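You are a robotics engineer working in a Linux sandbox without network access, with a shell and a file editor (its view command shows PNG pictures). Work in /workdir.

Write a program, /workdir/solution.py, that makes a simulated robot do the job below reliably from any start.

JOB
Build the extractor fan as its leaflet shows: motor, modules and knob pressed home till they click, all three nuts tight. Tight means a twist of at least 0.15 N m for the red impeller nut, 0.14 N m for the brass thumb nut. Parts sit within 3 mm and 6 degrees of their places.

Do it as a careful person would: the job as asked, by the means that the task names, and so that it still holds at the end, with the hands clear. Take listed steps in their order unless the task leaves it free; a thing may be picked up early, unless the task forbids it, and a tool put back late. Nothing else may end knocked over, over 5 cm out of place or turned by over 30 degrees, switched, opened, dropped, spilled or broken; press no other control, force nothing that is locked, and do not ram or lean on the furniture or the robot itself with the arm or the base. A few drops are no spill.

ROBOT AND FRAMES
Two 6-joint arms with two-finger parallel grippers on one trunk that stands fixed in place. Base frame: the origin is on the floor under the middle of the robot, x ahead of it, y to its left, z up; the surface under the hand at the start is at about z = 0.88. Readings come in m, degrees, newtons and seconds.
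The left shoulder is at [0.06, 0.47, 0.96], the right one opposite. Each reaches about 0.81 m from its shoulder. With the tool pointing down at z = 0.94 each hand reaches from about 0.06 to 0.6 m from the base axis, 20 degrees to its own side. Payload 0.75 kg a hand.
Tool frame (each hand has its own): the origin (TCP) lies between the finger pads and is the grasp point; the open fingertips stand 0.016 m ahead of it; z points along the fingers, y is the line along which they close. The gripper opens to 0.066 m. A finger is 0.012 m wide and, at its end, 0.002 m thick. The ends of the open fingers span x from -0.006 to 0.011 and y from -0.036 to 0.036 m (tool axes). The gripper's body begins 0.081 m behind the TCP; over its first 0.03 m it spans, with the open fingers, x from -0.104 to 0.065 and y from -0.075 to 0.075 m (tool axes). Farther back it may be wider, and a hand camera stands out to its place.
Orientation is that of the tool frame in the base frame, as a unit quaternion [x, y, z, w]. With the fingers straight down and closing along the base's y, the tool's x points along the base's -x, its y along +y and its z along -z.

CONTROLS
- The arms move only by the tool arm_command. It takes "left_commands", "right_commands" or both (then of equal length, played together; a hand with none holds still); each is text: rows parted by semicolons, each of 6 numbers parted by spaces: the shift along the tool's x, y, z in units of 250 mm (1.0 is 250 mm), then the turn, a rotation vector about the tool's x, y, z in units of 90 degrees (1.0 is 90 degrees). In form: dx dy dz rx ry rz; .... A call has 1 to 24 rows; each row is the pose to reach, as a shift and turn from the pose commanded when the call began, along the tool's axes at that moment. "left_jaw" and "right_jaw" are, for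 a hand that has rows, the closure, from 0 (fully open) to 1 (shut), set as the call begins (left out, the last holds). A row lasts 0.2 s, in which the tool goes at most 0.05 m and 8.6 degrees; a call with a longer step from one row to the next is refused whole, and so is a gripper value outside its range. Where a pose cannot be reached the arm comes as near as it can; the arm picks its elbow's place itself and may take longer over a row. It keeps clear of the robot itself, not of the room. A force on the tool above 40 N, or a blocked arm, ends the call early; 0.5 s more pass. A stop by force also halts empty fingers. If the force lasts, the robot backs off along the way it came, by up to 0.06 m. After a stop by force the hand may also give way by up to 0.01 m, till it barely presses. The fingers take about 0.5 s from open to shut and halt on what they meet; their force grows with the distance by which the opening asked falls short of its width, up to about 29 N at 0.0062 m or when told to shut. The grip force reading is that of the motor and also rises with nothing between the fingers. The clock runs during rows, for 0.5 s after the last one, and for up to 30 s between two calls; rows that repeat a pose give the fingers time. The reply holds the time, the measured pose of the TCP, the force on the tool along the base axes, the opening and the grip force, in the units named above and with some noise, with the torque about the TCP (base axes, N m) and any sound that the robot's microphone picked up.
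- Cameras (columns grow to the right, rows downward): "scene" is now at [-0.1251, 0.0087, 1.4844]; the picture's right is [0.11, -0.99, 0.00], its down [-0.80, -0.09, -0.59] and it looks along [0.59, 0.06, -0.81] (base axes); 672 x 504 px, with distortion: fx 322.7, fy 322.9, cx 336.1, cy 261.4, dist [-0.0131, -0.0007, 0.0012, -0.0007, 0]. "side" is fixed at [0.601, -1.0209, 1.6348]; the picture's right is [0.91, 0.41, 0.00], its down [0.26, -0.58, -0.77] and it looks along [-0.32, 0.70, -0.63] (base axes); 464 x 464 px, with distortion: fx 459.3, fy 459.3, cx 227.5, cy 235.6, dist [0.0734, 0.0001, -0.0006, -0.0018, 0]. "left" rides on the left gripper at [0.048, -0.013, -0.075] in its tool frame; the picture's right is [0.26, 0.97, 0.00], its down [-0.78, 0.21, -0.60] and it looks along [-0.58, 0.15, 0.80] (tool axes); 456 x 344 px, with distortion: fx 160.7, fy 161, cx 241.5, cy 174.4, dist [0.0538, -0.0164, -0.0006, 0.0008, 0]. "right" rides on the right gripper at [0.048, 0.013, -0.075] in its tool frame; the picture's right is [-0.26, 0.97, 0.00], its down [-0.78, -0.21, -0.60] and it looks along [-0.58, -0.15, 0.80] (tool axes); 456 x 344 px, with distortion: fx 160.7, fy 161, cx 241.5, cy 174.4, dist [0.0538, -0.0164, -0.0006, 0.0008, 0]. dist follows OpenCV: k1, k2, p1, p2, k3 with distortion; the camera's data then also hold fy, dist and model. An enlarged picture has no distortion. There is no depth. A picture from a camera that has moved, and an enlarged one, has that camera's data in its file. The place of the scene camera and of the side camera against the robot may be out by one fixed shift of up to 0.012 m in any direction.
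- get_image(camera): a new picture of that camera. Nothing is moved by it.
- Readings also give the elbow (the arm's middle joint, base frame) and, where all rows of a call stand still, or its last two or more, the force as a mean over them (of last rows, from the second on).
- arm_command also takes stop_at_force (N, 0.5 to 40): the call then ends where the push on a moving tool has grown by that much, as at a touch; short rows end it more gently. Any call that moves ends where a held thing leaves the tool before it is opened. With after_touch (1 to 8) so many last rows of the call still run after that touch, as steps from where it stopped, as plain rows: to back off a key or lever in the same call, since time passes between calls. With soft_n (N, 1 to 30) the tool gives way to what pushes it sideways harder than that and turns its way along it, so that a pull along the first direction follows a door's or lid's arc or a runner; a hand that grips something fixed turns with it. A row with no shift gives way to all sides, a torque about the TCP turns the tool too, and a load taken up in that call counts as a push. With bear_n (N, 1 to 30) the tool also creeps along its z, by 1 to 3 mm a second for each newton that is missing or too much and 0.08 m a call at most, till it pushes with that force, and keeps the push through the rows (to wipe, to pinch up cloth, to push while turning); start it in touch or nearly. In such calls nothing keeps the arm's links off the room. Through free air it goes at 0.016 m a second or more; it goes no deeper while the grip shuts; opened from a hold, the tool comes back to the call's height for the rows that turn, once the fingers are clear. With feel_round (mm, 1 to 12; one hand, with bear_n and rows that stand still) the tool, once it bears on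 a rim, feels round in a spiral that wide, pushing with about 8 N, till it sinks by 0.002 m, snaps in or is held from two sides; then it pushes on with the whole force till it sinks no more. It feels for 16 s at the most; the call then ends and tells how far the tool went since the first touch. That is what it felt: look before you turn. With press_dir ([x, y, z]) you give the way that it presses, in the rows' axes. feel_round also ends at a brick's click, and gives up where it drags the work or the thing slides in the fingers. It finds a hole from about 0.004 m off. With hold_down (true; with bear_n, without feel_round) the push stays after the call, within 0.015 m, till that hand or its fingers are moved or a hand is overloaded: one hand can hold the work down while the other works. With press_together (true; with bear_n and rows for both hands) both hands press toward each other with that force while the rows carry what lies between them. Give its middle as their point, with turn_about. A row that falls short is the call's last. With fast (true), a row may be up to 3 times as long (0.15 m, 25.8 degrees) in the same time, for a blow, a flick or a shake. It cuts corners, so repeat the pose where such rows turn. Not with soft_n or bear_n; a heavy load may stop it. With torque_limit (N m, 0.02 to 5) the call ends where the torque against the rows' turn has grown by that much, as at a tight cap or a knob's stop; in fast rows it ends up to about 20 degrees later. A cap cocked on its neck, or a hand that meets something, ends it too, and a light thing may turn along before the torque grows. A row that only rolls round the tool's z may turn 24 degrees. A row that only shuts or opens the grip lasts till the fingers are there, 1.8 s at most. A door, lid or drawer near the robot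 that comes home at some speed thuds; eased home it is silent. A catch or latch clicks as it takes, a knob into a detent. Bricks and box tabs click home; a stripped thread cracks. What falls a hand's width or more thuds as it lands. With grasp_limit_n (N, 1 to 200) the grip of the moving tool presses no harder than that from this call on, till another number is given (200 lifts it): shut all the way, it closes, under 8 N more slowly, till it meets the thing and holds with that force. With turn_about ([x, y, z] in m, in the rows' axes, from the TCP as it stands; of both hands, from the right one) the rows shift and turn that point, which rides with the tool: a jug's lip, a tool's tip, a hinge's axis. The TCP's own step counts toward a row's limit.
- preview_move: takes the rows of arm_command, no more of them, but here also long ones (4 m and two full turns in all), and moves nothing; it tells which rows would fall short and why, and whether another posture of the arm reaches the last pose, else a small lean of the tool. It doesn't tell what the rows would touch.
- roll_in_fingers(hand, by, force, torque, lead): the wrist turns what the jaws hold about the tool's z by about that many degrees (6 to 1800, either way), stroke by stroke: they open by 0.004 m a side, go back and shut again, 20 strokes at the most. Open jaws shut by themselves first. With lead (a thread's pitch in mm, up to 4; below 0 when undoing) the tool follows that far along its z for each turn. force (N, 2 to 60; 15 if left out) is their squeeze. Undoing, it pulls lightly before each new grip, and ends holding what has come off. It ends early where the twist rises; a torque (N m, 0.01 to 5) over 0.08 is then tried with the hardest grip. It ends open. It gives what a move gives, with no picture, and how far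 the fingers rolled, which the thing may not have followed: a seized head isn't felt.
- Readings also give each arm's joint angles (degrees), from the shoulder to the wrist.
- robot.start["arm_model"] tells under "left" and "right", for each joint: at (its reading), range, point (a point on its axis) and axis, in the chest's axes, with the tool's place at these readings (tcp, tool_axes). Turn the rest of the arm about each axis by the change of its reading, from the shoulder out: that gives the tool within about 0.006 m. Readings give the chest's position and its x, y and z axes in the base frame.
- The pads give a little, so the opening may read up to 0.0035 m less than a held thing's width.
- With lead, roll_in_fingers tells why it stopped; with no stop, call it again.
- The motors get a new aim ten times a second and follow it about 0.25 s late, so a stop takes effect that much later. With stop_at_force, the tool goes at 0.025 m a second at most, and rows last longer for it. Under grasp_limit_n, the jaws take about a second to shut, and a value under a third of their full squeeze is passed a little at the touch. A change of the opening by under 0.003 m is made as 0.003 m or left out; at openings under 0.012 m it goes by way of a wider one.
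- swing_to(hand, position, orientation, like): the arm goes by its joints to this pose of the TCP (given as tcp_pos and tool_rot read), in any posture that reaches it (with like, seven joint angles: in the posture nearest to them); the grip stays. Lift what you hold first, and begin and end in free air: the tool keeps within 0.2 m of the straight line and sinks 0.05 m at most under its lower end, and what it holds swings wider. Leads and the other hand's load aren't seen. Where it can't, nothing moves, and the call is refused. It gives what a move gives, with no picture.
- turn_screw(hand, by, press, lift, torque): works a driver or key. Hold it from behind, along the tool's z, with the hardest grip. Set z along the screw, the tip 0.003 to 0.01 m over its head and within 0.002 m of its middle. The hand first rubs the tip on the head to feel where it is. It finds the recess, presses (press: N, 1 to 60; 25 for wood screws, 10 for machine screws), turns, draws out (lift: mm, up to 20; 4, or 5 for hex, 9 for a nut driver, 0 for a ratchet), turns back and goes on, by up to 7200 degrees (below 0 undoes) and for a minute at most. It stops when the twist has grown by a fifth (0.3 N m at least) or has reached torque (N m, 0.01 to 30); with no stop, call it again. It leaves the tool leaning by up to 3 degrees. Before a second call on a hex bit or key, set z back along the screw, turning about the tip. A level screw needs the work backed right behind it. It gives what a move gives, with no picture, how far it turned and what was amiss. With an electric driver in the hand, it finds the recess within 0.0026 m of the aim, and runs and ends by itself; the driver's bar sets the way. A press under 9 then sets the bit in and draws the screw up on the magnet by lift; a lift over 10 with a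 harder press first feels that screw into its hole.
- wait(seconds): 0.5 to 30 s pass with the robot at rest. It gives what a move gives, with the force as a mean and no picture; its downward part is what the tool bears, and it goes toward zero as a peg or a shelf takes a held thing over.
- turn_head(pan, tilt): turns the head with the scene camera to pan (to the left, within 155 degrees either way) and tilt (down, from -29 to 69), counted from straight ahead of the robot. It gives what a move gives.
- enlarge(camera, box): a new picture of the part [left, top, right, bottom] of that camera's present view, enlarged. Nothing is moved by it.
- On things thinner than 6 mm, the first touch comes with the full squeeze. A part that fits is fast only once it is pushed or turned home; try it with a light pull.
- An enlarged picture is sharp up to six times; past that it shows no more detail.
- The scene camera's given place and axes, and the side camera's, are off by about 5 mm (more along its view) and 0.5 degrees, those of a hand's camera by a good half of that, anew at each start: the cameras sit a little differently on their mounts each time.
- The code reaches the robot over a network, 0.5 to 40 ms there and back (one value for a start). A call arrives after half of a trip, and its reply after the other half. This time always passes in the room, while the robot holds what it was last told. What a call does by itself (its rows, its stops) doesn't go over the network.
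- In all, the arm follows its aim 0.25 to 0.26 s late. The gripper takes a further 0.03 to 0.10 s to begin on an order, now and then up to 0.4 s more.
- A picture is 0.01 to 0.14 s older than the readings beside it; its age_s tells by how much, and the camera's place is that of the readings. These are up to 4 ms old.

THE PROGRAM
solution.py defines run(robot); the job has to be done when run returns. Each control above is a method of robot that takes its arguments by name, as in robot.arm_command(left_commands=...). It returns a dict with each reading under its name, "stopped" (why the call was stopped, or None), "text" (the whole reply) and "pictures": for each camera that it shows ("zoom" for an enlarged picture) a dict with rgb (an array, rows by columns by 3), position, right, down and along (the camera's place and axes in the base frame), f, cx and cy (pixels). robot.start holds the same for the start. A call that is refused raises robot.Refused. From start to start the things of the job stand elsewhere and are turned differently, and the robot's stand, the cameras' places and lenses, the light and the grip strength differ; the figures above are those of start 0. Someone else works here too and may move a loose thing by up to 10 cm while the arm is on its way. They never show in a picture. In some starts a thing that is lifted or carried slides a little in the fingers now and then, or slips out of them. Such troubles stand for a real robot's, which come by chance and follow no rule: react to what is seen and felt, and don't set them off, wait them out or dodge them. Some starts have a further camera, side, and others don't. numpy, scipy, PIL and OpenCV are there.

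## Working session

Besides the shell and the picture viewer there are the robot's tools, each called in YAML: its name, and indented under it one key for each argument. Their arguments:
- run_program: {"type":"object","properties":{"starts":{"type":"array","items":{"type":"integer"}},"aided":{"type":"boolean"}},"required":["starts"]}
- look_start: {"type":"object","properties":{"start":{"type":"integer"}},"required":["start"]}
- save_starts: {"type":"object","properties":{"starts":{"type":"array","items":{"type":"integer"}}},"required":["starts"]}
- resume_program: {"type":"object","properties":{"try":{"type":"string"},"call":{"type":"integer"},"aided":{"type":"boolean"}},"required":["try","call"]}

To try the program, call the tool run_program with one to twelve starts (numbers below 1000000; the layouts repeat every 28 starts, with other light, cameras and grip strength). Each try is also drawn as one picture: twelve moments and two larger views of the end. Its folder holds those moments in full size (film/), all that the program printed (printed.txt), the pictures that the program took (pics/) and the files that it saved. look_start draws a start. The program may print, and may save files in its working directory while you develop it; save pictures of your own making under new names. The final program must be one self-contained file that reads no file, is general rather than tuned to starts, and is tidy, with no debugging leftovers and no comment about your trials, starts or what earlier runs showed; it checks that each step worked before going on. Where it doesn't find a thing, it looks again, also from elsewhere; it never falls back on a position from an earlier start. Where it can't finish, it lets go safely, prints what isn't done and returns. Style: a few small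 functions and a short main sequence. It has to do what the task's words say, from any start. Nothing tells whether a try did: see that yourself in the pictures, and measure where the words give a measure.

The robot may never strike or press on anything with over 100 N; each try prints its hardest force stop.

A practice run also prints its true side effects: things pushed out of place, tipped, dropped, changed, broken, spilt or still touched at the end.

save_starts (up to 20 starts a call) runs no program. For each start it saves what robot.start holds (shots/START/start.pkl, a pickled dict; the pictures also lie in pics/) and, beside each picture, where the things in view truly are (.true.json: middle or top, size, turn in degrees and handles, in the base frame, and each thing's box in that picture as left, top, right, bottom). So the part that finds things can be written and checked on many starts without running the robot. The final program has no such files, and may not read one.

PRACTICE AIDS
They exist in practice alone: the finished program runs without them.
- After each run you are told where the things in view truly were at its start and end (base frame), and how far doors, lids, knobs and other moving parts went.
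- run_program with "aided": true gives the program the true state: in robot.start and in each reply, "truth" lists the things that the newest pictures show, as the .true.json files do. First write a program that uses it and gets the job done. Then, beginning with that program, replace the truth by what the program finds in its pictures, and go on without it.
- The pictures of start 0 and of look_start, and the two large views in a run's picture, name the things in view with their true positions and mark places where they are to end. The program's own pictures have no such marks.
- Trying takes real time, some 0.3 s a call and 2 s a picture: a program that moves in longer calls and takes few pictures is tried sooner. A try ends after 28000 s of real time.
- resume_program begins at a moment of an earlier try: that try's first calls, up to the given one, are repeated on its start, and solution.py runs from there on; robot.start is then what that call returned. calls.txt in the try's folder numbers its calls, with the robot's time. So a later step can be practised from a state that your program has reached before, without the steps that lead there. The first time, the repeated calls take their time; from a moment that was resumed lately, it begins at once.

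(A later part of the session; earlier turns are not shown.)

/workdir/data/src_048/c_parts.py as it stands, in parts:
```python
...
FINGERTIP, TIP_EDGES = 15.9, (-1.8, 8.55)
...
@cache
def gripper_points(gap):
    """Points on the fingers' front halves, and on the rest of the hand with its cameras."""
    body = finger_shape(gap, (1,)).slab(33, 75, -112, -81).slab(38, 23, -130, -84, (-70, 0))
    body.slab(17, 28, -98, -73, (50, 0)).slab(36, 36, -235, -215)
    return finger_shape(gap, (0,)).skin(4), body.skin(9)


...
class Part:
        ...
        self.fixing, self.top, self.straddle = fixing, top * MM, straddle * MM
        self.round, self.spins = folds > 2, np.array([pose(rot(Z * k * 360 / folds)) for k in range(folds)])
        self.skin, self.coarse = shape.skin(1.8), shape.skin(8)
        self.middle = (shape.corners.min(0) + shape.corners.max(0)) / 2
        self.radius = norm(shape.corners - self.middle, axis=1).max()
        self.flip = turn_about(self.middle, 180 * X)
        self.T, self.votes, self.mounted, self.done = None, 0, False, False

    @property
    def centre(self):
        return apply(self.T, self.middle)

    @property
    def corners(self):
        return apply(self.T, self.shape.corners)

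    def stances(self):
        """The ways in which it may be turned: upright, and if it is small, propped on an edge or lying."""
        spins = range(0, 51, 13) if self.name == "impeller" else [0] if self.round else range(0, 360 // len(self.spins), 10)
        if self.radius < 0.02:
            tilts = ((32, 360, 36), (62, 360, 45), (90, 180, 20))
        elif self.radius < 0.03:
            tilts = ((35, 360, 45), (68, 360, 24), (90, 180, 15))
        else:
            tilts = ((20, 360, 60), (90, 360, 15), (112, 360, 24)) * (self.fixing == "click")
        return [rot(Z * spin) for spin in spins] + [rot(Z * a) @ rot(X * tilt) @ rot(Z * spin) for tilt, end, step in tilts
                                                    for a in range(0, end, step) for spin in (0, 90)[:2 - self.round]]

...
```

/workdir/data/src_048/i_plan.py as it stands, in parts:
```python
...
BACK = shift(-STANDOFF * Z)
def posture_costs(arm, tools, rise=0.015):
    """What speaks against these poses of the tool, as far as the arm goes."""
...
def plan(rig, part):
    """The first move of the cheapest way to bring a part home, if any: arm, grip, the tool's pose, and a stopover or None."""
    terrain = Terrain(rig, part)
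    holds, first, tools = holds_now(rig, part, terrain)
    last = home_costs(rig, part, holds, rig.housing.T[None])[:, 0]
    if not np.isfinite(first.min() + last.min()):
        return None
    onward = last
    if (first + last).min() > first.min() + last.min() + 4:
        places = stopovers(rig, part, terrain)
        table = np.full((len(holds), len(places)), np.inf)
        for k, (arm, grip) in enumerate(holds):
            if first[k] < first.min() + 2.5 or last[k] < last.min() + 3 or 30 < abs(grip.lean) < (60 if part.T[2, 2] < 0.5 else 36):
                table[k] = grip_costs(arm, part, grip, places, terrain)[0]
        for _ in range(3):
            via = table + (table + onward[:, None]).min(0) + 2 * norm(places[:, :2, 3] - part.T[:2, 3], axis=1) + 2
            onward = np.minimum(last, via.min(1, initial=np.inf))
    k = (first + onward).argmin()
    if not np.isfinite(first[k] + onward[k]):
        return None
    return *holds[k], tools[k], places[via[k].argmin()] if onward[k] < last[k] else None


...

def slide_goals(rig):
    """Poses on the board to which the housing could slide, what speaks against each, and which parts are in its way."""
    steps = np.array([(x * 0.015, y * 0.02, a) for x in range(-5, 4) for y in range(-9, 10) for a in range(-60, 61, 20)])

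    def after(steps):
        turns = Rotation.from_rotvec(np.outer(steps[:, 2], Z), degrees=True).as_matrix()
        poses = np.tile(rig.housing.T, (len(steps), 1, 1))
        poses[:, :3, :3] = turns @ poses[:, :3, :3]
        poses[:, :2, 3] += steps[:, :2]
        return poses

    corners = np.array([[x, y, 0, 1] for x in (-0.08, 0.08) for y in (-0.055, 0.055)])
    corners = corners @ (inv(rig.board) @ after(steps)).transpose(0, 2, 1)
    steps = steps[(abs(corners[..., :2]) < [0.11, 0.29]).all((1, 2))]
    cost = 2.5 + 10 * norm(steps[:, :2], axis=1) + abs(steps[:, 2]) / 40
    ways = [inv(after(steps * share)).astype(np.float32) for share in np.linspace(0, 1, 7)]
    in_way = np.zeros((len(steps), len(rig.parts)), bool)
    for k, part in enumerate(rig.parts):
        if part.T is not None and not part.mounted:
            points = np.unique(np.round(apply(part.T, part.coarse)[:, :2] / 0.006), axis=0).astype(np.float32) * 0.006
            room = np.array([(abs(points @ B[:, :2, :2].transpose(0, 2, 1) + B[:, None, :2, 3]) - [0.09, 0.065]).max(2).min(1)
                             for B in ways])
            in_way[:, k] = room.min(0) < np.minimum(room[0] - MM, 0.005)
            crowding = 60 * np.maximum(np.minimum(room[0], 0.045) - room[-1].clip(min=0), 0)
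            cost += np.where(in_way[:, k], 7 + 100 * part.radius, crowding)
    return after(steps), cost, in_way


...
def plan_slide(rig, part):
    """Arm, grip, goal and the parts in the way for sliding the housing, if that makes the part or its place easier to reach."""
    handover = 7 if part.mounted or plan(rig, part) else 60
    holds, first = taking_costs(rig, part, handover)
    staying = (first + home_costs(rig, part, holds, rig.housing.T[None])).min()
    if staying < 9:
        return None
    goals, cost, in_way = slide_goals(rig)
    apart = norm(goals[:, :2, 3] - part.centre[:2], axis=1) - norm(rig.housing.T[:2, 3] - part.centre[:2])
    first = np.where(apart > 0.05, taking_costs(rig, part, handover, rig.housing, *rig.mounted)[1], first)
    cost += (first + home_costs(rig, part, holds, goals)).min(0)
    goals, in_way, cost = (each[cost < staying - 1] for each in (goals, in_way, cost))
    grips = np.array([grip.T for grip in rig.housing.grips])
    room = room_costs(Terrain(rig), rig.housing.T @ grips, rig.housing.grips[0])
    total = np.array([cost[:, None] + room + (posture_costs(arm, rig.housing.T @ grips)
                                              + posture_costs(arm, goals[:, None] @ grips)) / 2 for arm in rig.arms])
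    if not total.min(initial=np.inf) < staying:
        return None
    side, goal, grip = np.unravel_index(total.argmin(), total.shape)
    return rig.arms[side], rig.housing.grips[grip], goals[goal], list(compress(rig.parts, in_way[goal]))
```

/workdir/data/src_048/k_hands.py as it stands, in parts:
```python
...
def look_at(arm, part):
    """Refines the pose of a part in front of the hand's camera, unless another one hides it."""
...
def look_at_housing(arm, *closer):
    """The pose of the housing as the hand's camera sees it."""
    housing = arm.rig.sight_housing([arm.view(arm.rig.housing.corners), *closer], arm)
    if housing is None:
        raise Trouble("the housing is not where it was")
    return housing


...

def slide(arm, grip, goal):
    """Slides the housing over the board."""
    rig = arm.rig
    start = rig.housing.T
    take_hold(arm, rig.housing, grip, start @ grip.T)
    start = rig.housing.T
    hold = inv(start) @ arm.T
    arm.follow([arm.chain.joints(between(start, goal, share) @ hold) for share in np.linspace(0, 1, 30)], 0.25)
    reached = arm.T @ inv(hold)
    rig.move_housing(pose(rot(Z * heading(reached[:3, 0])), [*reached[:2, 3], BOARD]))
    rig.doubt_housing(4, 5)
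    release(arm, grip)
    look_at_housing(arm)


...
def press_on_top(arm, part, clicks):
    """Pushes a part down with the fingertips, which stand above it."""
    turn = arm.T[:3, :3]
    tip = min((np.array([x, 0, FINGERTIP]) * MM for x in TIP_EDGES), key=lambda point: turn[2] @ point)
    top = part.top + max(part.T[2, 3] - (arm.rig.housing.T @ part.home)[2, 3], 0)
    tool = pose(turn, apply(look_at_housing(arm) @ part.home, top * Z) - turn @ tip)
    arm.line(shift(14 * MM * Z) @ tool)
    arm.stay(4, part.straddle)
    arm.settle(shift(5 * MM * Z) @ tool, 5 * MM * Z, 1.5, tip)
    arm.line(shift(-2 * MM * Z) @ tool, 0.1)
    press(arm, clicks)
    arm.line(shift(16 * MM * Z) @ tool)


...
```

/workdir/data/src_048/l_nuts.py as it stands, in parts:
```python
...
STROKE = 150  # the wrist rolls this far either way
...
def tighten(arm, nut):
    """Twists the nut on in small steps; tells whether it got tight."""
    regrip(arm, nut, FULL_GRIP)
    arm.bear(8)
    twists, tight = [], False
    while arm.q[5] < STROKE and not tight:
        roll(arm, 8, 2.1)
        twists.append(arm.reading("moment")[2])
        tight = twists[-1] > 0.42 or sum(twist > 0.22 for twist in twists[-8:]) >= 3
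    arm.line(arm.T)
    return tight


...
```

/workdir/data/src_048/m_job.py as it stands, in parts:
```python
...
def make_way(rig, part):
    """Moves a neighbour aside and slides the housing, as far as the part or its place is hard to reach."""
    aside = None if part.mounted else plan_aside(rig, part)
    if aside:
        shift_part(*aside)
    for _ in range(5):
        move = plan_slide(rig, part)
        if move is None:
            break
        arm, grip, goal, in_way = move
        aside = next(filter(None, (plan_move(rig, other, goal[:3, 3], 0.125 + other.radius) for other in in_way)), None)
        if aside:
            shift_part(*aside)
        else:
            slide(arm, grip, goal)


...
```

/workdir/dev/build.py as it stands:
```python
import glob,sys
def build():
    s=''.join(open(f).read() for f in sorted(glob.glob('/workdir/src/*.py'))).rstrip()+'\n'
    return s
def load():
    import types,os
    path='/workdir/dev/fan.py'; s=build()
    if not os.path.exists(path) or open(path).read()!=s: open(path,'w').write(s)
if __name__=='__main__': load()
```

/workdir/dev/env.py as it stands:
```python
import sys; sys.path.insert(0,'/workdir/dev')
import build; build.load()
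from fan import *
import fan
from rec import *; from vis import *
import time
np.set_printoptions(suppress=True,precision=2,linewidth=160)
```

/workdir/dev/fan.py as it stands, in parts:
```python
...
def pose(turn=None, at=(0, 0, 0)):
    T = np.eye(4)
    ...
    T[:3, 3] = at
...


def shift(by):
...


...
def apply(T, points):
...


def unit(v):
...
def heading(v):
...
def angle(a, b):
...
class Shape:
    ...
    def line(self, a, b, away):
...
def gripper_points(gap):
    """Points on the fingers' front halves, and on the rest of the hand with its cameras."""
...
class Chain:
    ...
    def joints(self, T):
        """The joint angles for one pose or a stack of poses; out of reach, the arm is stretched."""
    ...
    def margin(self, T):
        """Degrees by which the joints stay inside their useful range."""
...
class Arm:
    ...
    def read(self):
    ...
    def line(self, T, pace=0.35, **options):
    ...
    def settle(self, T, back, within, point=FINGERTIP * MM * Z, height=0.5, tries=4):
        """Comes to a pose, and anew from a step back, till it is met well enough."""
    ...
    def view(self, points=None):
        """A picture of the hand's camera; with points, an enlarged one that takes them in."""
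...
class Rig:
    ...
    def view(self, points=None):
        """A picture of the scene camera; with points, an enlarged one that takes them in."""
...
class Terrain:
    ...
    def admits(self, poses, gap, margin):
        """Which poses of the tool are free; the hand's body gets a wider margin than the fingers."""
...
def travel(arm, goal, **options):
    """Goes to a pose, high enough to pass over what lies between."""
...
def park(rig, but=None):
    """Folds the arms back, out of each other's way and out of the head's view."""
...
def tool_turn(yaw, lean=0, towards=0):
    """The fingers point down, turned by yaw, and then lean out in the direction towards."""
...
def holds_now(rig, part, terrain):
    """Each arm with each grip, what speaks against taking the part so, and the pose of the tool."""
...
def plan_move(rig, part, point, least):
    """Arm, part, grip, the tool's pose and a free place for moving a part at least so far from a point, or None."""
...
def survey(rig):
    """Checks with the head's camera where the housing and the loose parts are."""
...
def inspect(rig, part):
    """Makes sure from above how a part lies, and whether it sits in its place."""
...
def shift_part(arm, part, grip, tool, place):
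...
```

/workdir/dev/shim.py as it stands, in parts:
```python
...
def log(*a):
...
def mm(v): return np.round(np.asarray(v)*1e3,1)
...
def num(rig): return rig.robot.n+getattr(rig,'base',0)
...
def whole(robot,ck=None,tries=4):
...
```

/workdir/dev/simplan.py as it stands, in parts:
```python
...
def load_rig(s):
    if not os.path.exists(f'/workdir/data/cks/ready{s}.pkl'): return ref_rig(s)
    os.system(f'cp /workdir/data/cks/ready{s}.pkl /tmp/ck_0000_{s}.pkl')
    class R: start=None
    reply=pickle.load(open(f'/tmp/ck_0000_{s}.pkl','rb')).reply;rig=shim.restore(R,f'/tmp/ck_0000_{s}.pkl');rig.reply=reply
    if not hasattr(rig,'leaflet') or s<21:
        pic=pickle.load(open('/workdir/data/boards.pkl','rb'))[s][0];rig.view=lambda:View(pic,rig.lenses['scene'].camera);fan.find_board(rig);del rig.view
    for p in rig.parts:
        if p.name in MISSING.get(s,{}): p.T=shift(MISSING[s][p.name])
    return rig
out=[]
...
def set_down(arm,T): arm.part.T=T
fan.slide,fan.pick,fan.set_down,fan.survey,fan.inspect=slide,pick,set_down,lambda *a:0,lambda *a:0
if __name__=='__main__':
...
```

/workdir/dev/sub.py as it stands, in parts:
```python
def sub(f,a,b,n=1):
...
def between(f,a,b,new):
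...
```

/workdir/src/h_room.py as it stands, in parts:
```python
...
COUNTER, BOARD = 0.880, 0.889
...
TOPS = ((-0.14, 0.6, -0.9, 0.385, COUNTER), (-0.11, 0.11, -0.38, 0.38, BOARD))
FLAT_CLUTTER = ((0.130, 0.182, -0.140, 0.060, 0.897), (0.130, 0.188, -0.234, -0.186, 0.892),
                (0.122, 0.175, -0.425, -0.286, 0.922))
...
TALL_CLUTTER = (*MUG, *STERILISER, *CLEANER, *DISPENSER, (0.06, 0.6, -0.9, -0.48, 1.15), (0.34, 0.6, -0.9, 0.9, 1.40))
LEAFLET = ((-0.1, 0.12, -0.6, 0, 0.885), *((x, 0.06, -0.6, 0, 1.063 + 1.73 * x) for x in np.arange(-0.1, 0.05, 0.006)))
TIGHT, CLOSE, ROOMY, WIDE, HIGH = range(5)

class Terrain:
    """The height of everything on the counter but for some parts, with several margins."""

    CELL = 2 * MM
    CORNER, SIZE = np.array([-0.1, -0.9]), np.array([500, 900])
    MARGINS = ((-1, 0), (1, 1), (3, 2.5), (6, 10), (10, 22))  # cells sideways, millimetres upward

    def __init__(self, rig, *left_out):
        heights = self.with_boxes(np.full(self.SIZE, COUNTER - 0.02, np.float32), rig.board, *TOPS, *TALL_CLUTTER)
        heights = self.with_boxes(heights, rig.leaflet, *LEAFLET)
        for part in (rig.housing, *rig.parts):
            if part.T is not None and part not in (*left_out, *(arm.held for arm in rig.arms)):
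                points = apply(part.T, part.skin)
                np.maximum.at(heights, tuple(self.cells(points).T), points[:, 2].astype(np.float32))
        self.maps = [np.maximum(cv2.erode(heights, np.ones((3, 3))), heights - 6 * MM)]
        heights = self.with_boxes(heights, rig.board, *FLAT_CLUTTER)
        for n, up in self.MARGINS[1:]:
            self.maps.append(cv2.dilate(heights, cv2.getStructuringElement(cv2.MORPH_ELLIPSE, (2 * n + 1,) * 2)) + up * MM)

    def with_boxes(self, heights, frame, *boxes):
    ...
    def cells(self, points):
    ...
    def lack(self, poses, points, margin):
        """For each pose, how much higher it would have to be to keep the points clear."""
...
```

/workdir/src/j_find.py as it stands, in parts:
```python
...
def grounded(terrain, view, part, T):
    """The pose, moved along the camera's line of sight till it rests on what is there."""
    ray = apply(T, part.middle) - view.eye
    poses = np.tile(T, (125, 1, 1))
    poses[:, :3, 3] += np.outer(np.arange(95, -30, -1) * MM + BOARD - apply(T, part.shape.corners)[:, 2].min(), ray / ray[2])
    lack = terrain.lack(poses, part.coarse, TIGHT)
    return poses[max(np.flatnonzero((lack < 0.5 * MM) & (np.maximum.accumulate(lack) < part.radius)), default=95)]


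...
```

```bash
cd /workdir && python3 - <<'E'
exec(open('/workdir/dev/sub.py').read())
sub('src/l_nuts.py','''    while arm.q[5] < STROKE and not tight:''','''    while arm.q[5] < STROKE and arm.gap > nut.grips[0].width - 3 * MM and not tight:''')
between('src/h_room.py','''        heights = self.with_boxes(np.full''','''        for n, up in''','''        heights = self.with_boxes(np.full(self.SIZE, COUNTER - 0.02, np.float32), rig.board, *TOPS)
        for part in (rig.housing, *rig.parts):
            if part.T is not None and part not in (*left_out, *(arm.held for arm in rig.arms)):
                points = apply(part.T, part.skin)
                np.maximum.at(heights, tuple(self.cells(points).T), points[:, 2].astype(np.float32))
        crowded = self.with_boxes(self.with_boxes(heights, rig.leaflet, *LEAFLET), rig.board, *TALL_CLUTTER)
        self.maps = [np.maximum(cv2.erode(each, np.ones((3, 3))), each - 6 * MM) for each in (heights, crowded)]
        heights = self.with_boxes(crowded, rig.board, *FLAT_CLUTTER)
''')
sub('src/h_room.py','TIGHT, CLOSE, ROOMY, WIDE, HIGH = range(5)','BARE, TIGHT, CLOSE, ROOMY, WIDE, HIGH = range(6)')
sub('src/h_room.py','MARGINS = ((-1, 0), (1, 1), (3, 2.5), (6, 10), (10, 22))  # cells sideways, millimetres upward','MARGINS = {CLOSE: (1, 1), ROOMY: (3, 2.5), WIDE: (6, 10), HIGH: (10, 22)}  # cells sideways, millimetres upward')
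sub('src/h_room.py','self.MARGINS[1:]','self.MARGINS.values()')
sub('src/j_find.py','lack = terrain.lack(poses, part.coarse, TIGHT)','lack = terrain.lack(poses, part.coarse, BARE)')
E
cat > /tmp/gapgrip.py <<'E'
exec(open('/workdir/dev/simplan.py').read().split("out=[]")[0])
for s,k in ((22,None),(20,3)):
    rig=load_rig(s)
    if k is None:
        k=max((8,9),key=lambda k:rig.parts[k].T[0,3] if rig.parts[k].T is not None else 0)
    p=rig.parts[k];print(s,p.name,mm(apply(inv(rig.board),p.centre)),p.T[:3,2].round(2))
    for q in rig.parts[:k]: q.T=None
    t0=time.time();ter=Terrain(rig,p);print('terrain',time.time()-t0);arm=rig.arms[1];w=p.grips[0].width/MM;h=p.grips[0].point[2]/MM/.63
    for name,hh,depth,rolls in (('plain',.63,11,[0]),('tip',.72,13,[0]),('tip+roll',.72,13,[-8,8])):
        T=[];lab=[]
        for d in range(0,360,5):
            for lean in range(-60,61,3):
              for r in rolls:
                turn=rot(Z*d)@rot(Y*lean)@rot(X*r)@DOWN;T.append(pose(turn,p.T[:3,3]+hh*h*MM*Z-turn@[PAD_MIDDLE,0,depth]*MM));lab.append((d,lean,r))
        T=np.array(T);ok=arm.chain.margin(T)>0;T=T[ok];lab=np.array(lab)[ok]
        pts=np.vstack(gripper_points(round(w*MM+6*MM,3)));lack=ter.lack(T,pts,TIGHT)
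        print(' ',name,(lack<0).sum(),[(tuple(lab[i].tolist()),round(lack[i]*1e3),round(arm.chain.joints(T[i])[2])) for i in np.argsort(lack)[:7]])
E
python3 /tmp/gapgrip.py
```

```text
22 brass nut [ 246.4 -200.1   -2.6] [0.01 0.01 1.  ]
terrain 0.023767471313476562
  plain 0 [((300, -6, 0), 21, 33), ((295, -9, 0), 21, 34), ((290, -12, 0), 23, 32), ((355, -45, 0), 23, 94), ((265, 3, 0), 23, 33), ((355, -48, 0), 24, 97), ((180, 48, 0), 25, 99)]
  tip 0 [((300, -6, 0), 17, 33), ((295, -9, 0), 18, 33), ((355, -45, 0), 20, 94), ((265, 3, 0), 20, 32), ((355, -48, 0), 21, 97), ((300, -9, 0), 22, 36), ((0, -54, 0), 22, 103)]
  tip+roll 0 [((255, -12, 8), 2, 34), ((260, -12, 8), 3, 37), ((265, -12, 8), 3, 41), ((270, -12, 8), 4, 44), ((260, -15, 8), 4, 33), ((250, -9, 8), 5, 35), ((255, -9, 8), 6, 38)]
20 red nut [ 251.4 -211.4   -1.6] [0. 0. 1.]
terrain 0.021911144256591797
  plain 0 [((350, -60, 0), 76, 40), ((170, 60, 0), 76, 42), ((170, 57, 0), 77, 39), ((350, -57, 0), 77, 36), ((175, 54, 0), 88, 42), ((355, -54, 0), 89, 39), ((355, -60, 0), 89, 47)]
  tip 0 [((170, 60, 0), 46, 43), ((170, 57, 0), 70, 40), ((350, -60, 0), 71, 41), ((350, -57, 0), 72, 37), ((170, 54, 0), 73, 35), ((175, 60, 0), 83, 49), ((355, -54, 0), 84, 40)]
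  tip+roll 0 [((160, 60, -8), 47, 42), ((0, -60, -8), 66, 42), ((180, 57, 8), 67, 41), ((0, -57, -8), 67, 38), ((180, 54, 8), 68, 36), ((180, 60, 8), 69, 45), ((340, -60, 8), 73, 40)]
```

```bash
cd /workdir && cat > /tmp/gapdrag.py <<'E'
exec(open('/workdir/dev/simplan.py').read().split("out=[]")[0])
for s,k in ((22,None),(20,3)):
    rig=load_rig(s)
    if k is None:
        k=max((8,9),key=lambda k:rig.parts[k].T[0,3] if rig.parts[k].T is not None else 0)
    p=rig.parts[k];print(s,p.name,mm(apply(inv(rig.board),p.centre)),mm(rig.board[:3,3]),heading(rig.board[:3,0]))
    for q in rig.parts[:k]: q.T=None
    ter=Terrain(rig,p);arm=rig.arms[1];h=p.grips[0].point[2]/.63
    for name,at in (('top',[0.002,0,h]),('hook',[0.022,0,0.005])):
        T=[];lab=[]
        for d in range(0,360,5):
            for lean in range(-60,61,3):
              for r in (0,):
                turn=rot(Z*d)@rot(Y*lean)@rot(X*r)@DOWN;tip=min((np.array([x,0,FINGERTIP])*MM for x in TIP_EDGES),key=lambda q:turn[2]@q)
                T.append(pose(turn,p.T[:3,3]+at-turn@tip));lab.append((d,lean,r))
        T=np.array(T);ok=arm.chain.margin(T)>0;T=T[ok];lab=np.array(lab)[ok]
        if not len(T): continue
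        tips,body=gripper_points(0.0);lack=ter.lack(T,np.vstack([tips,body]),TIGHT)
        print(' ',name,(lack<0).sum(),[(tuple(lab[i].tolist()),round(lack[i]*1e3),round(arm.chain.joints(T[i])[2])) for i in np.argsort(lack)[:7]])
        i=lack.argmin();P=np.vstack([tips,body]);W=apply(T[i],P);c=ter.cells(W);l=ter.maps[TIGHT][c[:,0],c[:,1]]-W[:,2];j=l.argmax();print('    worst',mm(P[j]),mm(apply(inv(rig.board),W[j])),(l>0).sum())
    T0=p.T
    for dx in range(10,61,10):
        p.T=shift([-dx*MM,0,0])@T0;holds,first,tools=holds_now(rig,p,ter);print('   dx',dx,round(first.min(),1),holds[first.argmin()][1].lean,end='')
    print()
E
python3 /tmp/gapdrag.py
```

```text
22 brass nut [ 246.4 -200.1   -2.6] [ 378.4 -136.9  889. ] 0.6906884022618967
  top 47 [((0, -51, 0), -13, 99), ((0, -42, 0), -13, 92), ((0, -45, 0), -13, 94), ((0, -48, 0), -13, 97), ((0, -39, 0), -13, 89), ((355, -48, 0), -13, 96), ((180, 36, 0), -13, 87)]
    worst [ 8.6  0.  15.9] [ 248.4 -200.1    3.6] 0
  hook 1 [((0, -51, 0), -1, 94), ((0, -57, 0), 2, 99), ((0, -54, 0), 4, 97), ((0, -60, 0), 6, 101), ((355, -48, 0), 10, 91), ((350, -48, 0), 11, 89), ((350, -45, 0), 12, 86)]
    worst [ 24.8 -75.  -81. ] [ 182.  -274.3   44. ] 0
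   dx 10 inf 0   dx 20 inf 0   dx 30 9.9 -54   dx 40 7.0 -34   dx 50 6.2 -12   dx 60 6.1 -12
20 red nut [ 251.4 -211.4   -1.6] [482.2  12.4 889. ] 0.9108200229166457
  top 8 [((0, -54, 0), -15, 43), ((355, -54, 0), -15, 37), ((350, -57, 0), -14, 34), ((355, -57, 0), -14, 42), ((0, -57, 0), -14, 47), ((350, -60, 0), -7, 39), ((355, -60, 0), -7, 46)]
    worst [ 8.6  0.  15.9] [ 253.4 -211.4    5.8] 0
  hook 0 [((180, 57, 0), 66, 38), ((0, -60, 0), 68, 40), ((180, 60, 0), 69, 43), ((5, -54, 0), 88, 34), ((185, 57, 0), 90, 43), ((5, -57, 0), 90, 40), ((185, 54, 0), 92, 38)]
    worst [  6.9  29.  -50. ] [ 222.4 -239.9   39.2] 128
   dx 10 inf 0   dx 20 inf 0   dx 30 inf 0   dx 40 13.0 -46   dx 50 10.6 -46   dx 60 9.2 -46
```

```bash
cd /workdir && python3 - <<'E'
exec(open('/workdir/dev/sub.py').read())
sub('src/c_parts.py','''@cache
def gripper_points''','''def tip_on(point, turn):
    """The pose of the tool, turned so, that has the lower corner of the fingertips on a point."""
    return pose(turn, point - min((turn @ [x, 0, FINGERTIP] * MM for x in TIP_EDGES), key=lambda tip: tip[2]))


@cache
def gripper_points''')
sub('src/c_parts.py','''    def stances(self):''','''    @property
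    def summit(self):
        return np.array([*self.centre[:2], self.corners[:, 2].max()])

    def stances(self):''')
sub('src/k_hands.py','''    turn = arm.T[:3, :3]
    tip = min((np.array([x, 0, FINGERTIP]) * MM for x in TIP_EDGES), key=lambda point: turn[2] @ point)
''','')
sub('src/k_hands.py','tool = pose(turn, apply(look_at_housing(arm) @ part.home, top * Z) - turn @ tip)','tool = tip_on(apply(look_at_housing(arm) @ part.home, top * Z), arm.T[:3, :3])')
sub('src/k_hands.py','5 * MM * Z, 1.5, tip)','5 * MM * Z, 1.5)')
sub('src/i_plan.py','''def slide_goals(rig):''','''def plan_drag(rig, part):
    """Arm, part, the tool's turn and the way for drawing a part out of a nook where no grip fits round it, or None."""
    terrain, at = Terrain(rig, part), apply(inv(rig.board), part.centre)
    way = rig.board[:3, :2] @ (at[:2].clip([-0.1, -0.3], [0.1, 0.3]) - at[:2])
    if not way.any() or np.isfinite(holds_now(rig, part, Terrain(rig, part, rig.housing, *rig.mounted))[1]).any():
        return None
    way = 0.048 * unit(way)
    tools = np.array([tip_on(part.summit, tool_turn(a, lean, a)) for a in range(0, 360, 3) for lean in range(-57, 58, 3)])
    cost = np.array([posture_costs(arm, tools) for arm in rig.arms])
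    for poses in (tools, tools @ BACK, shift(way - 5 * MM * Z) @ tools):
        cost += np.where(terrain.admits(poses, 0, TIGHT), 2.0, np.inf)
        cost -= sum(terrain.admits(poses, 0, margin) for margin in (CLOSE, ROOMY))
    side, k = np.unravel_index(cost.argmin(), cost.shape)
    return (rig.arms[side], part, tools[k, :3, :3], way) if np.isfinite(cost[side, k]) else None


def slide_goals(rig):''')
sub('src/k_hands.py','''def slide(arm, grip, goal):''','''def drag(arm, part, turn, way):
    """Draws a part over the counter with the shut fingertips on its top."""
    park(arm.rig, arm)
    travel(arm, tip_on(part.summit, turn) @ BACK, gap=0)
    look_at(arm, part)
    tool = tip_on(part.summit - 3 * MM * unit(way), turn)
    arm.settle(shift(5 * MM * Z) @ tool, 5 * MM * Z, 2)
    arm.line(shift(-5 * MM * Z) @ tool, 0.1)
    arm.line(shift(way - 5 * MM * Z) @ tool, 0.1)
    arm.line(shift(way + 10 * MM * Z) @ tool)
    part.T = shift(way) @ part.T


def slide(arm, grip, goal):''')
sub('src/m_job.py','''    """Moves a neighbour aside and slides the housing, as far as the part or its place is hard to reach."""
''','''    """Moves a neighbour aside, drags the part and slides the housing, as far as the part or its place is hard to reach."""
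''')
sub('src/m_job.py','''    for _ in range(5):
        move = plan_slide''','''    for _ in range(3):
        move = None if part.mounted else plan_drag(rig, part)
        if move is None:
            break
        drag(*move)
        inspect(rig, part)
    for _ in range(5):
        move = plan_slide''')
sub('dev/simplan.py','fan.slide,fan.pick','''def drag(arm,part,turn,way): out.append('<drag %s e%d lean %d>'%(arm.side[0],arm.chain.joints(tip_on(part.summit,turn))[2],angle(turn[:,2],-Z)));part.T=shift(way)@part.T
fan.drag=drag
fan.slide,fan.pick''')
sub('dev/simplan.py',"if not hasattr(rig,'leaflet') or s<21:","if s<21:")
sub('dev/simplan.py',"    return rig\nout","    if s==25: p=rig.parts[-1];p.T=shift([0.228,-0.497,0.89]-p.centre)@p.T\n    return rig\nout")
E
time bash dev/two.sh dev/simplan.py "20 21" "22 25"
```

```text
20 54s | duct: r34 0.67 | moto: r-54 l-12 0.60 | impe: [r [ 0 -160] 0] r12 0.55 | red : <drag r e48 lean 57> [r [-30 -60] 0] r-46!e43 r0 0.49 | humi_: r-102 l46 r-12 0.49 | capa_: l40 r0 0.41 | time: l-24 r-12 0.44 | cove: l12 r-24 0.48 | bras: r0 0.49 | bras: r-12 r0 0.49 | knob: r-24!e42 0.44
21 53s | duct: r24 0.64 | moto_: l40 l-12 0.56 | impe: r-34 0.64 | red : [r [ 0 -180] 0] r-24! r0 0.50 | humi_: r54! r-12 0.49 | capa_: l-46 r0 0.42 | time: l-12 r-12 0.45 | cove: l-12 r-12 0.49 | bras: r-12 r0 0.49 | bras: r-24 r0 0.50 | knob: r34! 0.45
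22 67s | duct: r0 0.46 | moto_: l-54 r0 0.46 | impe: r0 0.46 | red : r24 r0 0.46 | humi_: l-90 l-40 r-12 0.54 | capa_: [r [-15 -80] 0] r-110 r40 r0 0.42 | time: r-24 0.45 | cove: l-12 r0 0.41 | bras: <drag r e86 lean 39> r-12! r0 0.50 | bras: r0 0.32 | knob: r0 0.45
25 49s | duct: r0 0.50 | moto_: r34 r0 0.50 | impe: r0 0.50 | red : r0 0.50 | humi_: r-40 r-12 0.47 | capa_: r-78 r40 r0 0.41 | time: r-24 0.43 | cove: l-24 0.61 | bras: r24! r0 0.45 | bras: [r [-15 -40] 0] r-34! r0 0.48 | knob_: <drag r e146 lean 35> r-146! r34 0.39
real	1m57.372s
user	3m40.004s
sys	0m3.758s
```

```bash
cd /workdir && cat > solution.py <<'E'
exec(open('/workdir/dev/env.py').read())
import shim
def run(robot):
    b=fan.build_on
    def only(rig,part):
        fan.survey(rig)
        if part.T is None or not fan.plan_drag(rig,part): return
        fan.inspect(rig,part)
        for k in range(3):
            move=fan.plan_drag(rig,part)
            if move is None: break
            shim.log('#%d drag'%shim.num(rig),part.name,shim.mm(move[3]));fan.drag(*move);move[0].view();fan.inspect(rig,part)
        fan.shift_part(*fan.plan_move(rig,part,part.centre,0.04))
    def job(rig,part):
        if part.radius<0.02 and (part.T is None or fan.plan_drag(rig,part)): only(rig,part)
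    fan.build_on=job;fan.secure=lambda rig:0
    shim.whole(robot,tries=3)
E
```

```text
(no output)
```

run_program:
  starts: [20,22,25]
  aided: true

```text
start 20: the program ran to its end; ended at 98 s after 97 calls; force stops 0; side effects: none; picture: runs/049_start20/film.png
truly, at the start (base frame, m): fan housing middle [0.482, 0.02, 0.934], turned -90.0 degrees; grey duct ring middle [0.527, -0.155, 0.913], turned -90.0 degrees; black impeller middle [0.506, -0.324, 0.903], turned 161.0 degrees; fan cover middle [0.5, 0.325, 0.922], turned -156.0 degrees; fan motor middle [0.42, -0.125, 0.92], turned -90.0 degrees; red impeller nut middle [0.737, -0.195, 0.888], turned 29.0 degrees; blue timer module middle [0.537, 0.155, 0.931], turned -90.0 degrees; green humidity module middle [0.356, -0.018, 0.892], turned -90.0 degrees; yellow capacitor middle [0.392, 0.088, 0.899], turned 2.0 degrees; brass thumb nut middle [0.361, -0.413, 0.886], turned -176.0 degrees; brass thumb nut middle [0.361, -0.159, 0.886], turned 108.0 degrees; blue timer knob middle [0.609, -0.165, 0.887], turned -99.0 degrees; fan parts board middle [0.482, 0.01, 0.884], turned -90.0 degrees; tooth mug middle [0.644, 0.165, 0.928], turned 0.0 degrees; toothbrush middle [0.621, -0.035, 0.888], turned -92.0 degrees; dental retainer middle [0.639, -0.2, 0.885], turned 0.0 degrees
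truly, at the end (base frame, m): fan housing middle [0.482, 0.02, 0.934], turned -90.0 degrees; grey duct ring middle [0.481, -0.162, 0.913], turned -91.0 degrees; black impeller middle [0.506, -0.324, 0.903], turned 161.0 degrees; fan cover middle [0.5, 0.325, 0.922], turned -156.0 degrees; fan motor middle [0.418, -0.125, 0.92], turned -91.0 degrees; red impeller nut middle [0.737, -0.195, 0.888], turned 29.0 degrees; blue timer module middle [0.537, 0.155, 0.931], turned -90.0 degrees; green humidity module middle [0.356, -0.018, 0.892], turned -90.0 degrees; yellow capacitor middle [0.395, 0.088, 0.899], turned 3.0 degrees; brass thumb nut middle [0.361, -0.413, 0.886], turned -176.0 degrees; brass thumb nut middle [0.361, -0.159, 0.886], turned 108.0 degrees; blue timer knob middle [0.607, -0.167, 0.887], turned -99.0 degrees; fan leaflet middle [0.484, -0.605, 1.013], turned -90.0 degrees
truly, parts that move: ultraviolet steriliser start button slides from 0 (shut) to 3 (open) mm: -0 at the start, -0 to -0 on the way, -0 at the end
The fan is built.

start 22: the program ran to its end; ended at 115 s after 106 calls; force stops 0; side effects: none; picture: runs/049_start22/film.png
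truly, at the start (base frame, m): fan housing middle [0.386, -0.122, 0.934], turned -11.0 degrees; grey duct ring middle [0.427, -0.305, 0.913], turned -90.0 degrees; black impeller middle [0.408, -0.454, 0.903], turned -58.0 degrees; fan cover middle [0.428, 0.202, 0.922], turned 92.0 degrees; fan motor middle [0.366, 0.014, 0.911], turned 124.0 degrees; red impeller nut middle [0.263, -0.483, 0.893], turned 15.0 degrees; blue timer module middle [0.437, 0.005, 0.931], turned -90.0 degrees; green humidity module middle [0.424, 0.083, 0.898], turned -6.0 degrees; yellow capacitor middle [0.521, -0.045, 0.89], turned 67.0 degrees; brass thumb nut middle [0.628, -0.339, 0.886], turned -159.0 degrees; blue timer knob middle [0.321, -0.388, 0.896], turned -133.0 degrees; fan parts board middle [0.382, -0.14, 0.884], turned -90.0 degrees; toothbrush middle [0.521, -0.185, 0.888], turned -92.0 degrees; tooth mug middle [0.544, 0.015, 0.928], turned 0.0 degrees; toothbrush middle [0.554, -0.175, 0.888], turned -88.0 degrees; dental retainer middle [0.539, -0.35, 0.885], turned 0.0 degrees
truly, at the end (base frame, m): fan housing middle [0.386, -0.122, 0.934], turned -11.0 degrees; grey duct ring middle [0.427, -0.305, 0.913], turned -90.0 degrees; black impeller middle [0.408, -0.454, 0.903], turned -58.0 degrees; fan cover middle [0.428, 0.202, 0.922], turned 92.0 degrees; fan motor middle [0.36, 0.01, 0.911], turned -146.0 degrees; red impeller nut middle [0.263, -0.483, 0.893], turned 15.0 degrees; blue timer module middle [0.437, 0.005, 0.931], turned -90.0 degrees; green humidity module middle [0.424, 0.083, 0.898], turned -6.0 degrees; yellow capacitor middle [0.521, -0.045, 0.89], turned 67.0 degrees; brass thumb nut middle [0.511, -0.308, 0.886], turned -139.0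 degrees; brass thumb nut middle [0.467, -0.391, 0.895], turned -99.0 degrees; blue timer knob middle [0.321, -0.388, 0.896], turned -133.0 degrees; fan parts board middle [0.382, -0.14, 0.884], turned -90.0 degrees
truly, parts that move: electric toothbrush button slides from 0 (shut) to 3 (open) mm: -0 at the start, -0 to -0 on the way, -0 at the end; ultraviolet steriliser start button slides from 0 (shut) to 3 (open) mm: -0 at the start, -0 to -0 on the way, -0 at the end; steriliser lid turns from 0 (shut) to 100 (open) degrees: -0 at the start, -0 to -0 on the way, -0 at the end; ultrasonic cleaner lid turns from 0 (shut) to 98 (open) degrees: -0 at the start, -0 to -0 on the way, -0 at the end; ultrasonic cleaner start button slides from 0 (shut) to 3 (open) mm: -0 at the start, -0 to -0 on the way, -0 at the end
The fan is built.

start 25: the program ran to its end; ended at 147 s after 138 calls; force stops 0; side effects: none; picture: runs/049_start25/film.png
truly, at the start (base frame, m): fan housing middle [0.332, -0.08, 0.934], turned -90.0 degrees; grey duct ring middle [0.377, -0.255, 0.913], turned -90.0 degrees; black impeller middle [0.374, -0.386, 0.903], turned -11.0 degrees; fan cover middle [0.372, 0.28, 0.922], turned -104.0 degrees; fan motor middle [0.281, -0.241, 0.911], turned -10.0 degrees; red impeller nut middle [0.295, -0.399, 0.897], turned 138.0 degrees; blue timer module middle [0.387, 0.055, 0.931], turned -90.0 degrees; green humidity module middle [0.217, -0.201, 0.897], turned 92.0 degrees; yellow capacitor middle [0.425, -0.15, 0.899], turned -66.0 degrees; brass thumb nut middle [0.543, -0.291, 0.886], turned -154.0 degrees; brass thumb nut middle [0.307, -0.464, 0.895], turned 149.0 degrees; blue timer knob middle [0.228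, -0.497, 0.89], turned -162.0 degrees; fan parts board middle [0.332, -0.09, 0.884], turned -90.0 degrees; toothbrush middle [0.471, -0.135, 0.888], turned -92.0 degrees; tooth mug middle [0.494, 0.065, 0.928], turned 0.0 degrees; toothbrush middle [0.504, -0.125, 0.888], turned -88.0 degrees
truly, at the end (base frame, m): fan housing middle [0.333, -0.072, 0.934], turned -90.0 degrees; grey duct ring middle [0.378, -0.248, 0.913], turned -90.0 degrees; black impeller middle [0.374, -0.378, 0.903], turned -11.0 degrees; fan cover middle [0.374, 0.287, 0.922], turned -104.0 degrees; fan motor middle [0.288, -0.227, 0.911], turned 45.0 degrees; red impeller nut middle [0.295, -0.391, 0.897], turned 138.0 degrees; blue timer module middle [0.389, 0.062, 0.931], turned -90.0 degrees; green humidity module middle [0.216, -0.195, 0.896], turned 95.0 degrees; yellow capacitor middle [0.427, -0.145, 0.899], turned -64.0 degrees; brass thumb nut middle [0.543, -0.291, 0.886], turned -154.0 degrees; brass thumb nut middle [0.307, -0.456, 0.895], turned 149.0 degrees; blue timer knob middle [0.231, -0.473, 0.888], turned -131.0 degrees; fan leaflet middle [0.335, -0.705, 1.013], turned -90.0 degrees; spectacles middle [0.479, -0.445, 0.901], turned -90.0 degrees; face cloth middle [0.454, 0.468, 0.853], its own corners [[0.365, 0.355, 0.853], [0.561, 0.377, 0.854], [0.54, 0.574, 0.853], [0.344, 0.552, 0.853]], 100% lying open; dental retainer middle [0.489, -0.3, 0.885], turned 0.0 degrees
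truly, parts that move: washing machine start button slides from 0 (shut) to 3 (open) mm: -0 at the start, -0 to -0 on the way, -0 at the end; ultraviolet steriliser start button slides from 0 (shut) to 3 (open) mm: -0 at the start, -0 to -0 on the way, -0 at the end; ultrasonic cleaner start button slides from 0 (shut) to 3 (open) mm: -0 at the start, -0 to -0 on the way, -0 at the end
the knob is not to be seen
Not done: duct ring, motor, impeller, red nut, humidity module, capacitor, timer module, cover, brass nut, brass nut, knob
```

```bash
cd /workdir && for s in 20 22 25; do echo == $s; sed -n '/get_ready DONE/,$p' runs/049_start$s/log.txt | grep -v "   rec\|housing None" | cut -c1-150 | head -32; done; grep "red nut" runs/049_start20/log.txt | head -40 | cut -c1-40 | tr '\n' ';'
```

```text
== 20
#54 52 get_ready DONE  real 91 cpu 23
#54 52 build_on DONE duct ring real 91 cpu 23
#54 52 build_on DONE motor real 91 cpu 23
#54 52 build_on DONE impeller real 91 cpu 23
#54 52 build_on DONE red nut real 92 cpu 24
#54 52 build_on DONE humidity module real 92 cpu 24
#54 52 build_on DONE capacitor real 92 cpu 24
#54 52 build_on DONE timer module real 92 cpu 24
#54 52 build_on DONE cover real 92 cpu 24
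#54 52 build_on DONE brass nut real 92 cpu 24
#54 52 build_on DONE brass nut real 92 cpu 24
#67 67 look_from_above right at [ 609 -161  888] q [ 29.  20.  76.   0.  55. -60.]
#68 67 inspect knob [ 609 -162  887] up [0.02 0.02 1.  ] v1.7 err [0 3 0] t0 m0 [0.43 0.45]
#68 drag knob [-48.   -0.7   0. ]
#69 72 look_at r knob 0.30 c0.33 n=102 at [ 609.1 -162.3  887.2] up [0.02 0.02 1.  ]
   settle [ 0.3 -0.2  1.3] in 3
#77 88 look_from_above right at [ 561 -163  888] q [22. 42. 41. 19. 90. 51.]
#78 88 TROUBLE inspect the knob is not to be seen 0.13
PRINT the knob is not to be seen; trying again
#83 95 has_moved duct ring
#96 95 locate True duct ring [ 484 -160  912] up [-0.  0.  1.] v0.0 err [ 4  2 -1] t0
#97 95 locate True knob [ 609 -162  887] up [0.   0.01 1.  ] v0.6 err [3 5 0] t0
#97 95 build_on DONE knob real 164 cpu 36
PRINT The fan is built.
== 22
#63 60 get_ready DONE  real 108 cpu 26
#63 60 build_on DONE duct ring real 108 cpu 26
#63 60 build_on DONE motor real 108 cpu 26
#63 60 build_on DONE impeller real 108 cpu 26
#63 60 build_on DONE red nut real 108 cpu 26
#63 60 build_on DONE humidity module real 108 cpu 26
#63 60 build_on DONE capacitor real 108 cpu 26
#63 60 build_on DONE timer module real 108 cpu 26
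#63 60 build_on DONE cover real 108 cpu 26
#76 71 look_from_above right at [ 627 -333  886] q [ 26.  18.  88. -29.  50.  56.]
#77 71 inspect brass nut [ 626 -334  886] up [-0.01  0.    1.  ] v0.0 err [-2  4  0] t0 m0 [0.62 0.62]
#77 drag brass nut [-48.   -0.5   0. ]
#79 75 look_at r brass nut 0.67 c0.70 n=142 at [ 625.8 -335.1  885.3] up [-0.01  0.01  1.  ]
   settle [0.8 0.4 2.1] in 3
#87 90 look_from_above right at [ 577 -336  885] q [14. 19. 77.  0. 68. 90.]
#88 90 inspect brass nut [ 581 -336  886] up [-0.    0.01  1.  ] v0.0 err [-3  4  1] t0 m0 [0.5  0.54]
#88 90 plan_move brass nut: right lean -12 to [ 465.3 -388.   888.5] up [0. 0. 1.]
#90 95 look_at r brass nut 0.75 c0.68 n=142 at [ 582.2 -337.3  886.3] up [-0.01  0.    1.  ]
   settle [0.3 0.3 0.8] in 1
#92 96 look_at r brass nut 0.73 c0.72 n=141 at [ 582.5 -337.1  886.3] up [-0.01  0.    1.  ]
   settle [ 0.8 -0.7  0.1] in 1
#94 100 take_hold gap 20.6
#97 102 look_in_hand 0.80 n=95 gap 20.6 [-0.4  0.1  0.3] mm [-0.1  0.1 -0. ] deg
#99 106 look_in_hand 0.83 n=95 gap 20.6 [-0.4  0.1  0.2] mm [-0.2  0.2 -0. ] deg
#105 112 look_at r brass nut 0.73 c0.75 n=141 at [ 465.5 -387.8  895.6] up [-0.01 -0.01  1.  ]
#105 112 build_on DONE brass nut real 180 cpu 34
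#105 112 build_on DONE brass nut real 180 cpu 34
#105 112 build_on DONE knob real 181 cpu 34
PRINT The fan is built.
== 25
#53 57 get_ready DONE  real 101 cpu 24
#53 57 build_on DONE duct ring real 101 cpu 24
#53 57 build_on DONE motor real 101 cpu 24
#53 57 build_on DONE impeller real 101 cpu 24
#53 57 build_on DONE red nut real 101 cpu 24
#53 57 build_on DONE humidity module real 101 cpu 24
#53 57 build_on DONE capacitor real 101 cpu 24
#53 57 build_on DONE timer module real 101 cpu 24
#53 57 build_on DONE cover real 101 cpu 24
#53 57 build_on DONE brass nut real 101 cpu 24
#53 57 build_on DONE brass nut real 101 cpu 24
#67 69 look_from_above right at [ 232 -492  889] q [ 26. -38. 143. -20.  76.   9.]
#68 69 inspect knob [ 231 -494  890] up [ 0.39 -0.25 -0.89] v1.0 err [3 2 0] t151 m0 [0.51 0.56]
#68 drag knob [ 1.6 48.   0. ]
#70 75 look_at r knob 0.42 c0.25 n=53 at [ 231.4 -492.9  891.9] up [ 0.35 -0.21 -0.91]
   settle [-0.3  1.7 -0.3] in 1
#76 85 look_from_above right at [ 233 -445  890] q [ 41. -38. 143. -21.  77. -22.]
#77 85 TROUBLE inspect the knob is not to be seen 0.45
PRINT the knob is not to be seen; trying again
#95 90 locate True knob [ 232 -495  887] up [ 0.03 -0.1  -0.99] v0.8 err [3 5 0] t180
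#96 97 look_from_above right at [ 232 -495  886] q [ 25. -38. 144. -20.  76.   8.]
#97 97 inspect knob [ 231 -494  888] up [-0.04  0.01 -1.  ] v1.6 err [3 6 1] t180 m0 [0.55 0.39]
#97 drag knob [ 1.3 48.   0. ]
#99 103 look_at r knob 0.63 c0.18 n=55 at [ 232.2 -494.4  887.7] up [-0.    0.03 -1.  ]
   settle [1.2 0.3 0.7] in 1
#105 112 look_from_above right at [ 233 -446  886] q [ 41. -38. 144. -21.  76. -51.]
#106 112 TROUBLE inspect the knob is not to be seen 0.22
PRINT the knob is not to be seen; trying again
#124 118 locate True knob [ 233 -493  887] up [ 0.04 -0.09 -1.  ] v0.8 err [3 4 1] t180
#125 125 look_from_above right at [ 233 -493  886] q [ 26. -37. 144. -20.  75.   9.]
#126 125 inspect knob [ 232 -492  888] up [-0.04  0.01 -1.  ] v1.6 err [3 5 2] t180 m0 [0.57 0.41]
#126 drag knob [ 0.9 48.   0. ]
   rec red nut 0.69;#43 32 locate True red nut [ 740 -188  8;#54 52 build_on DONE red nut real 92 cpu;
```

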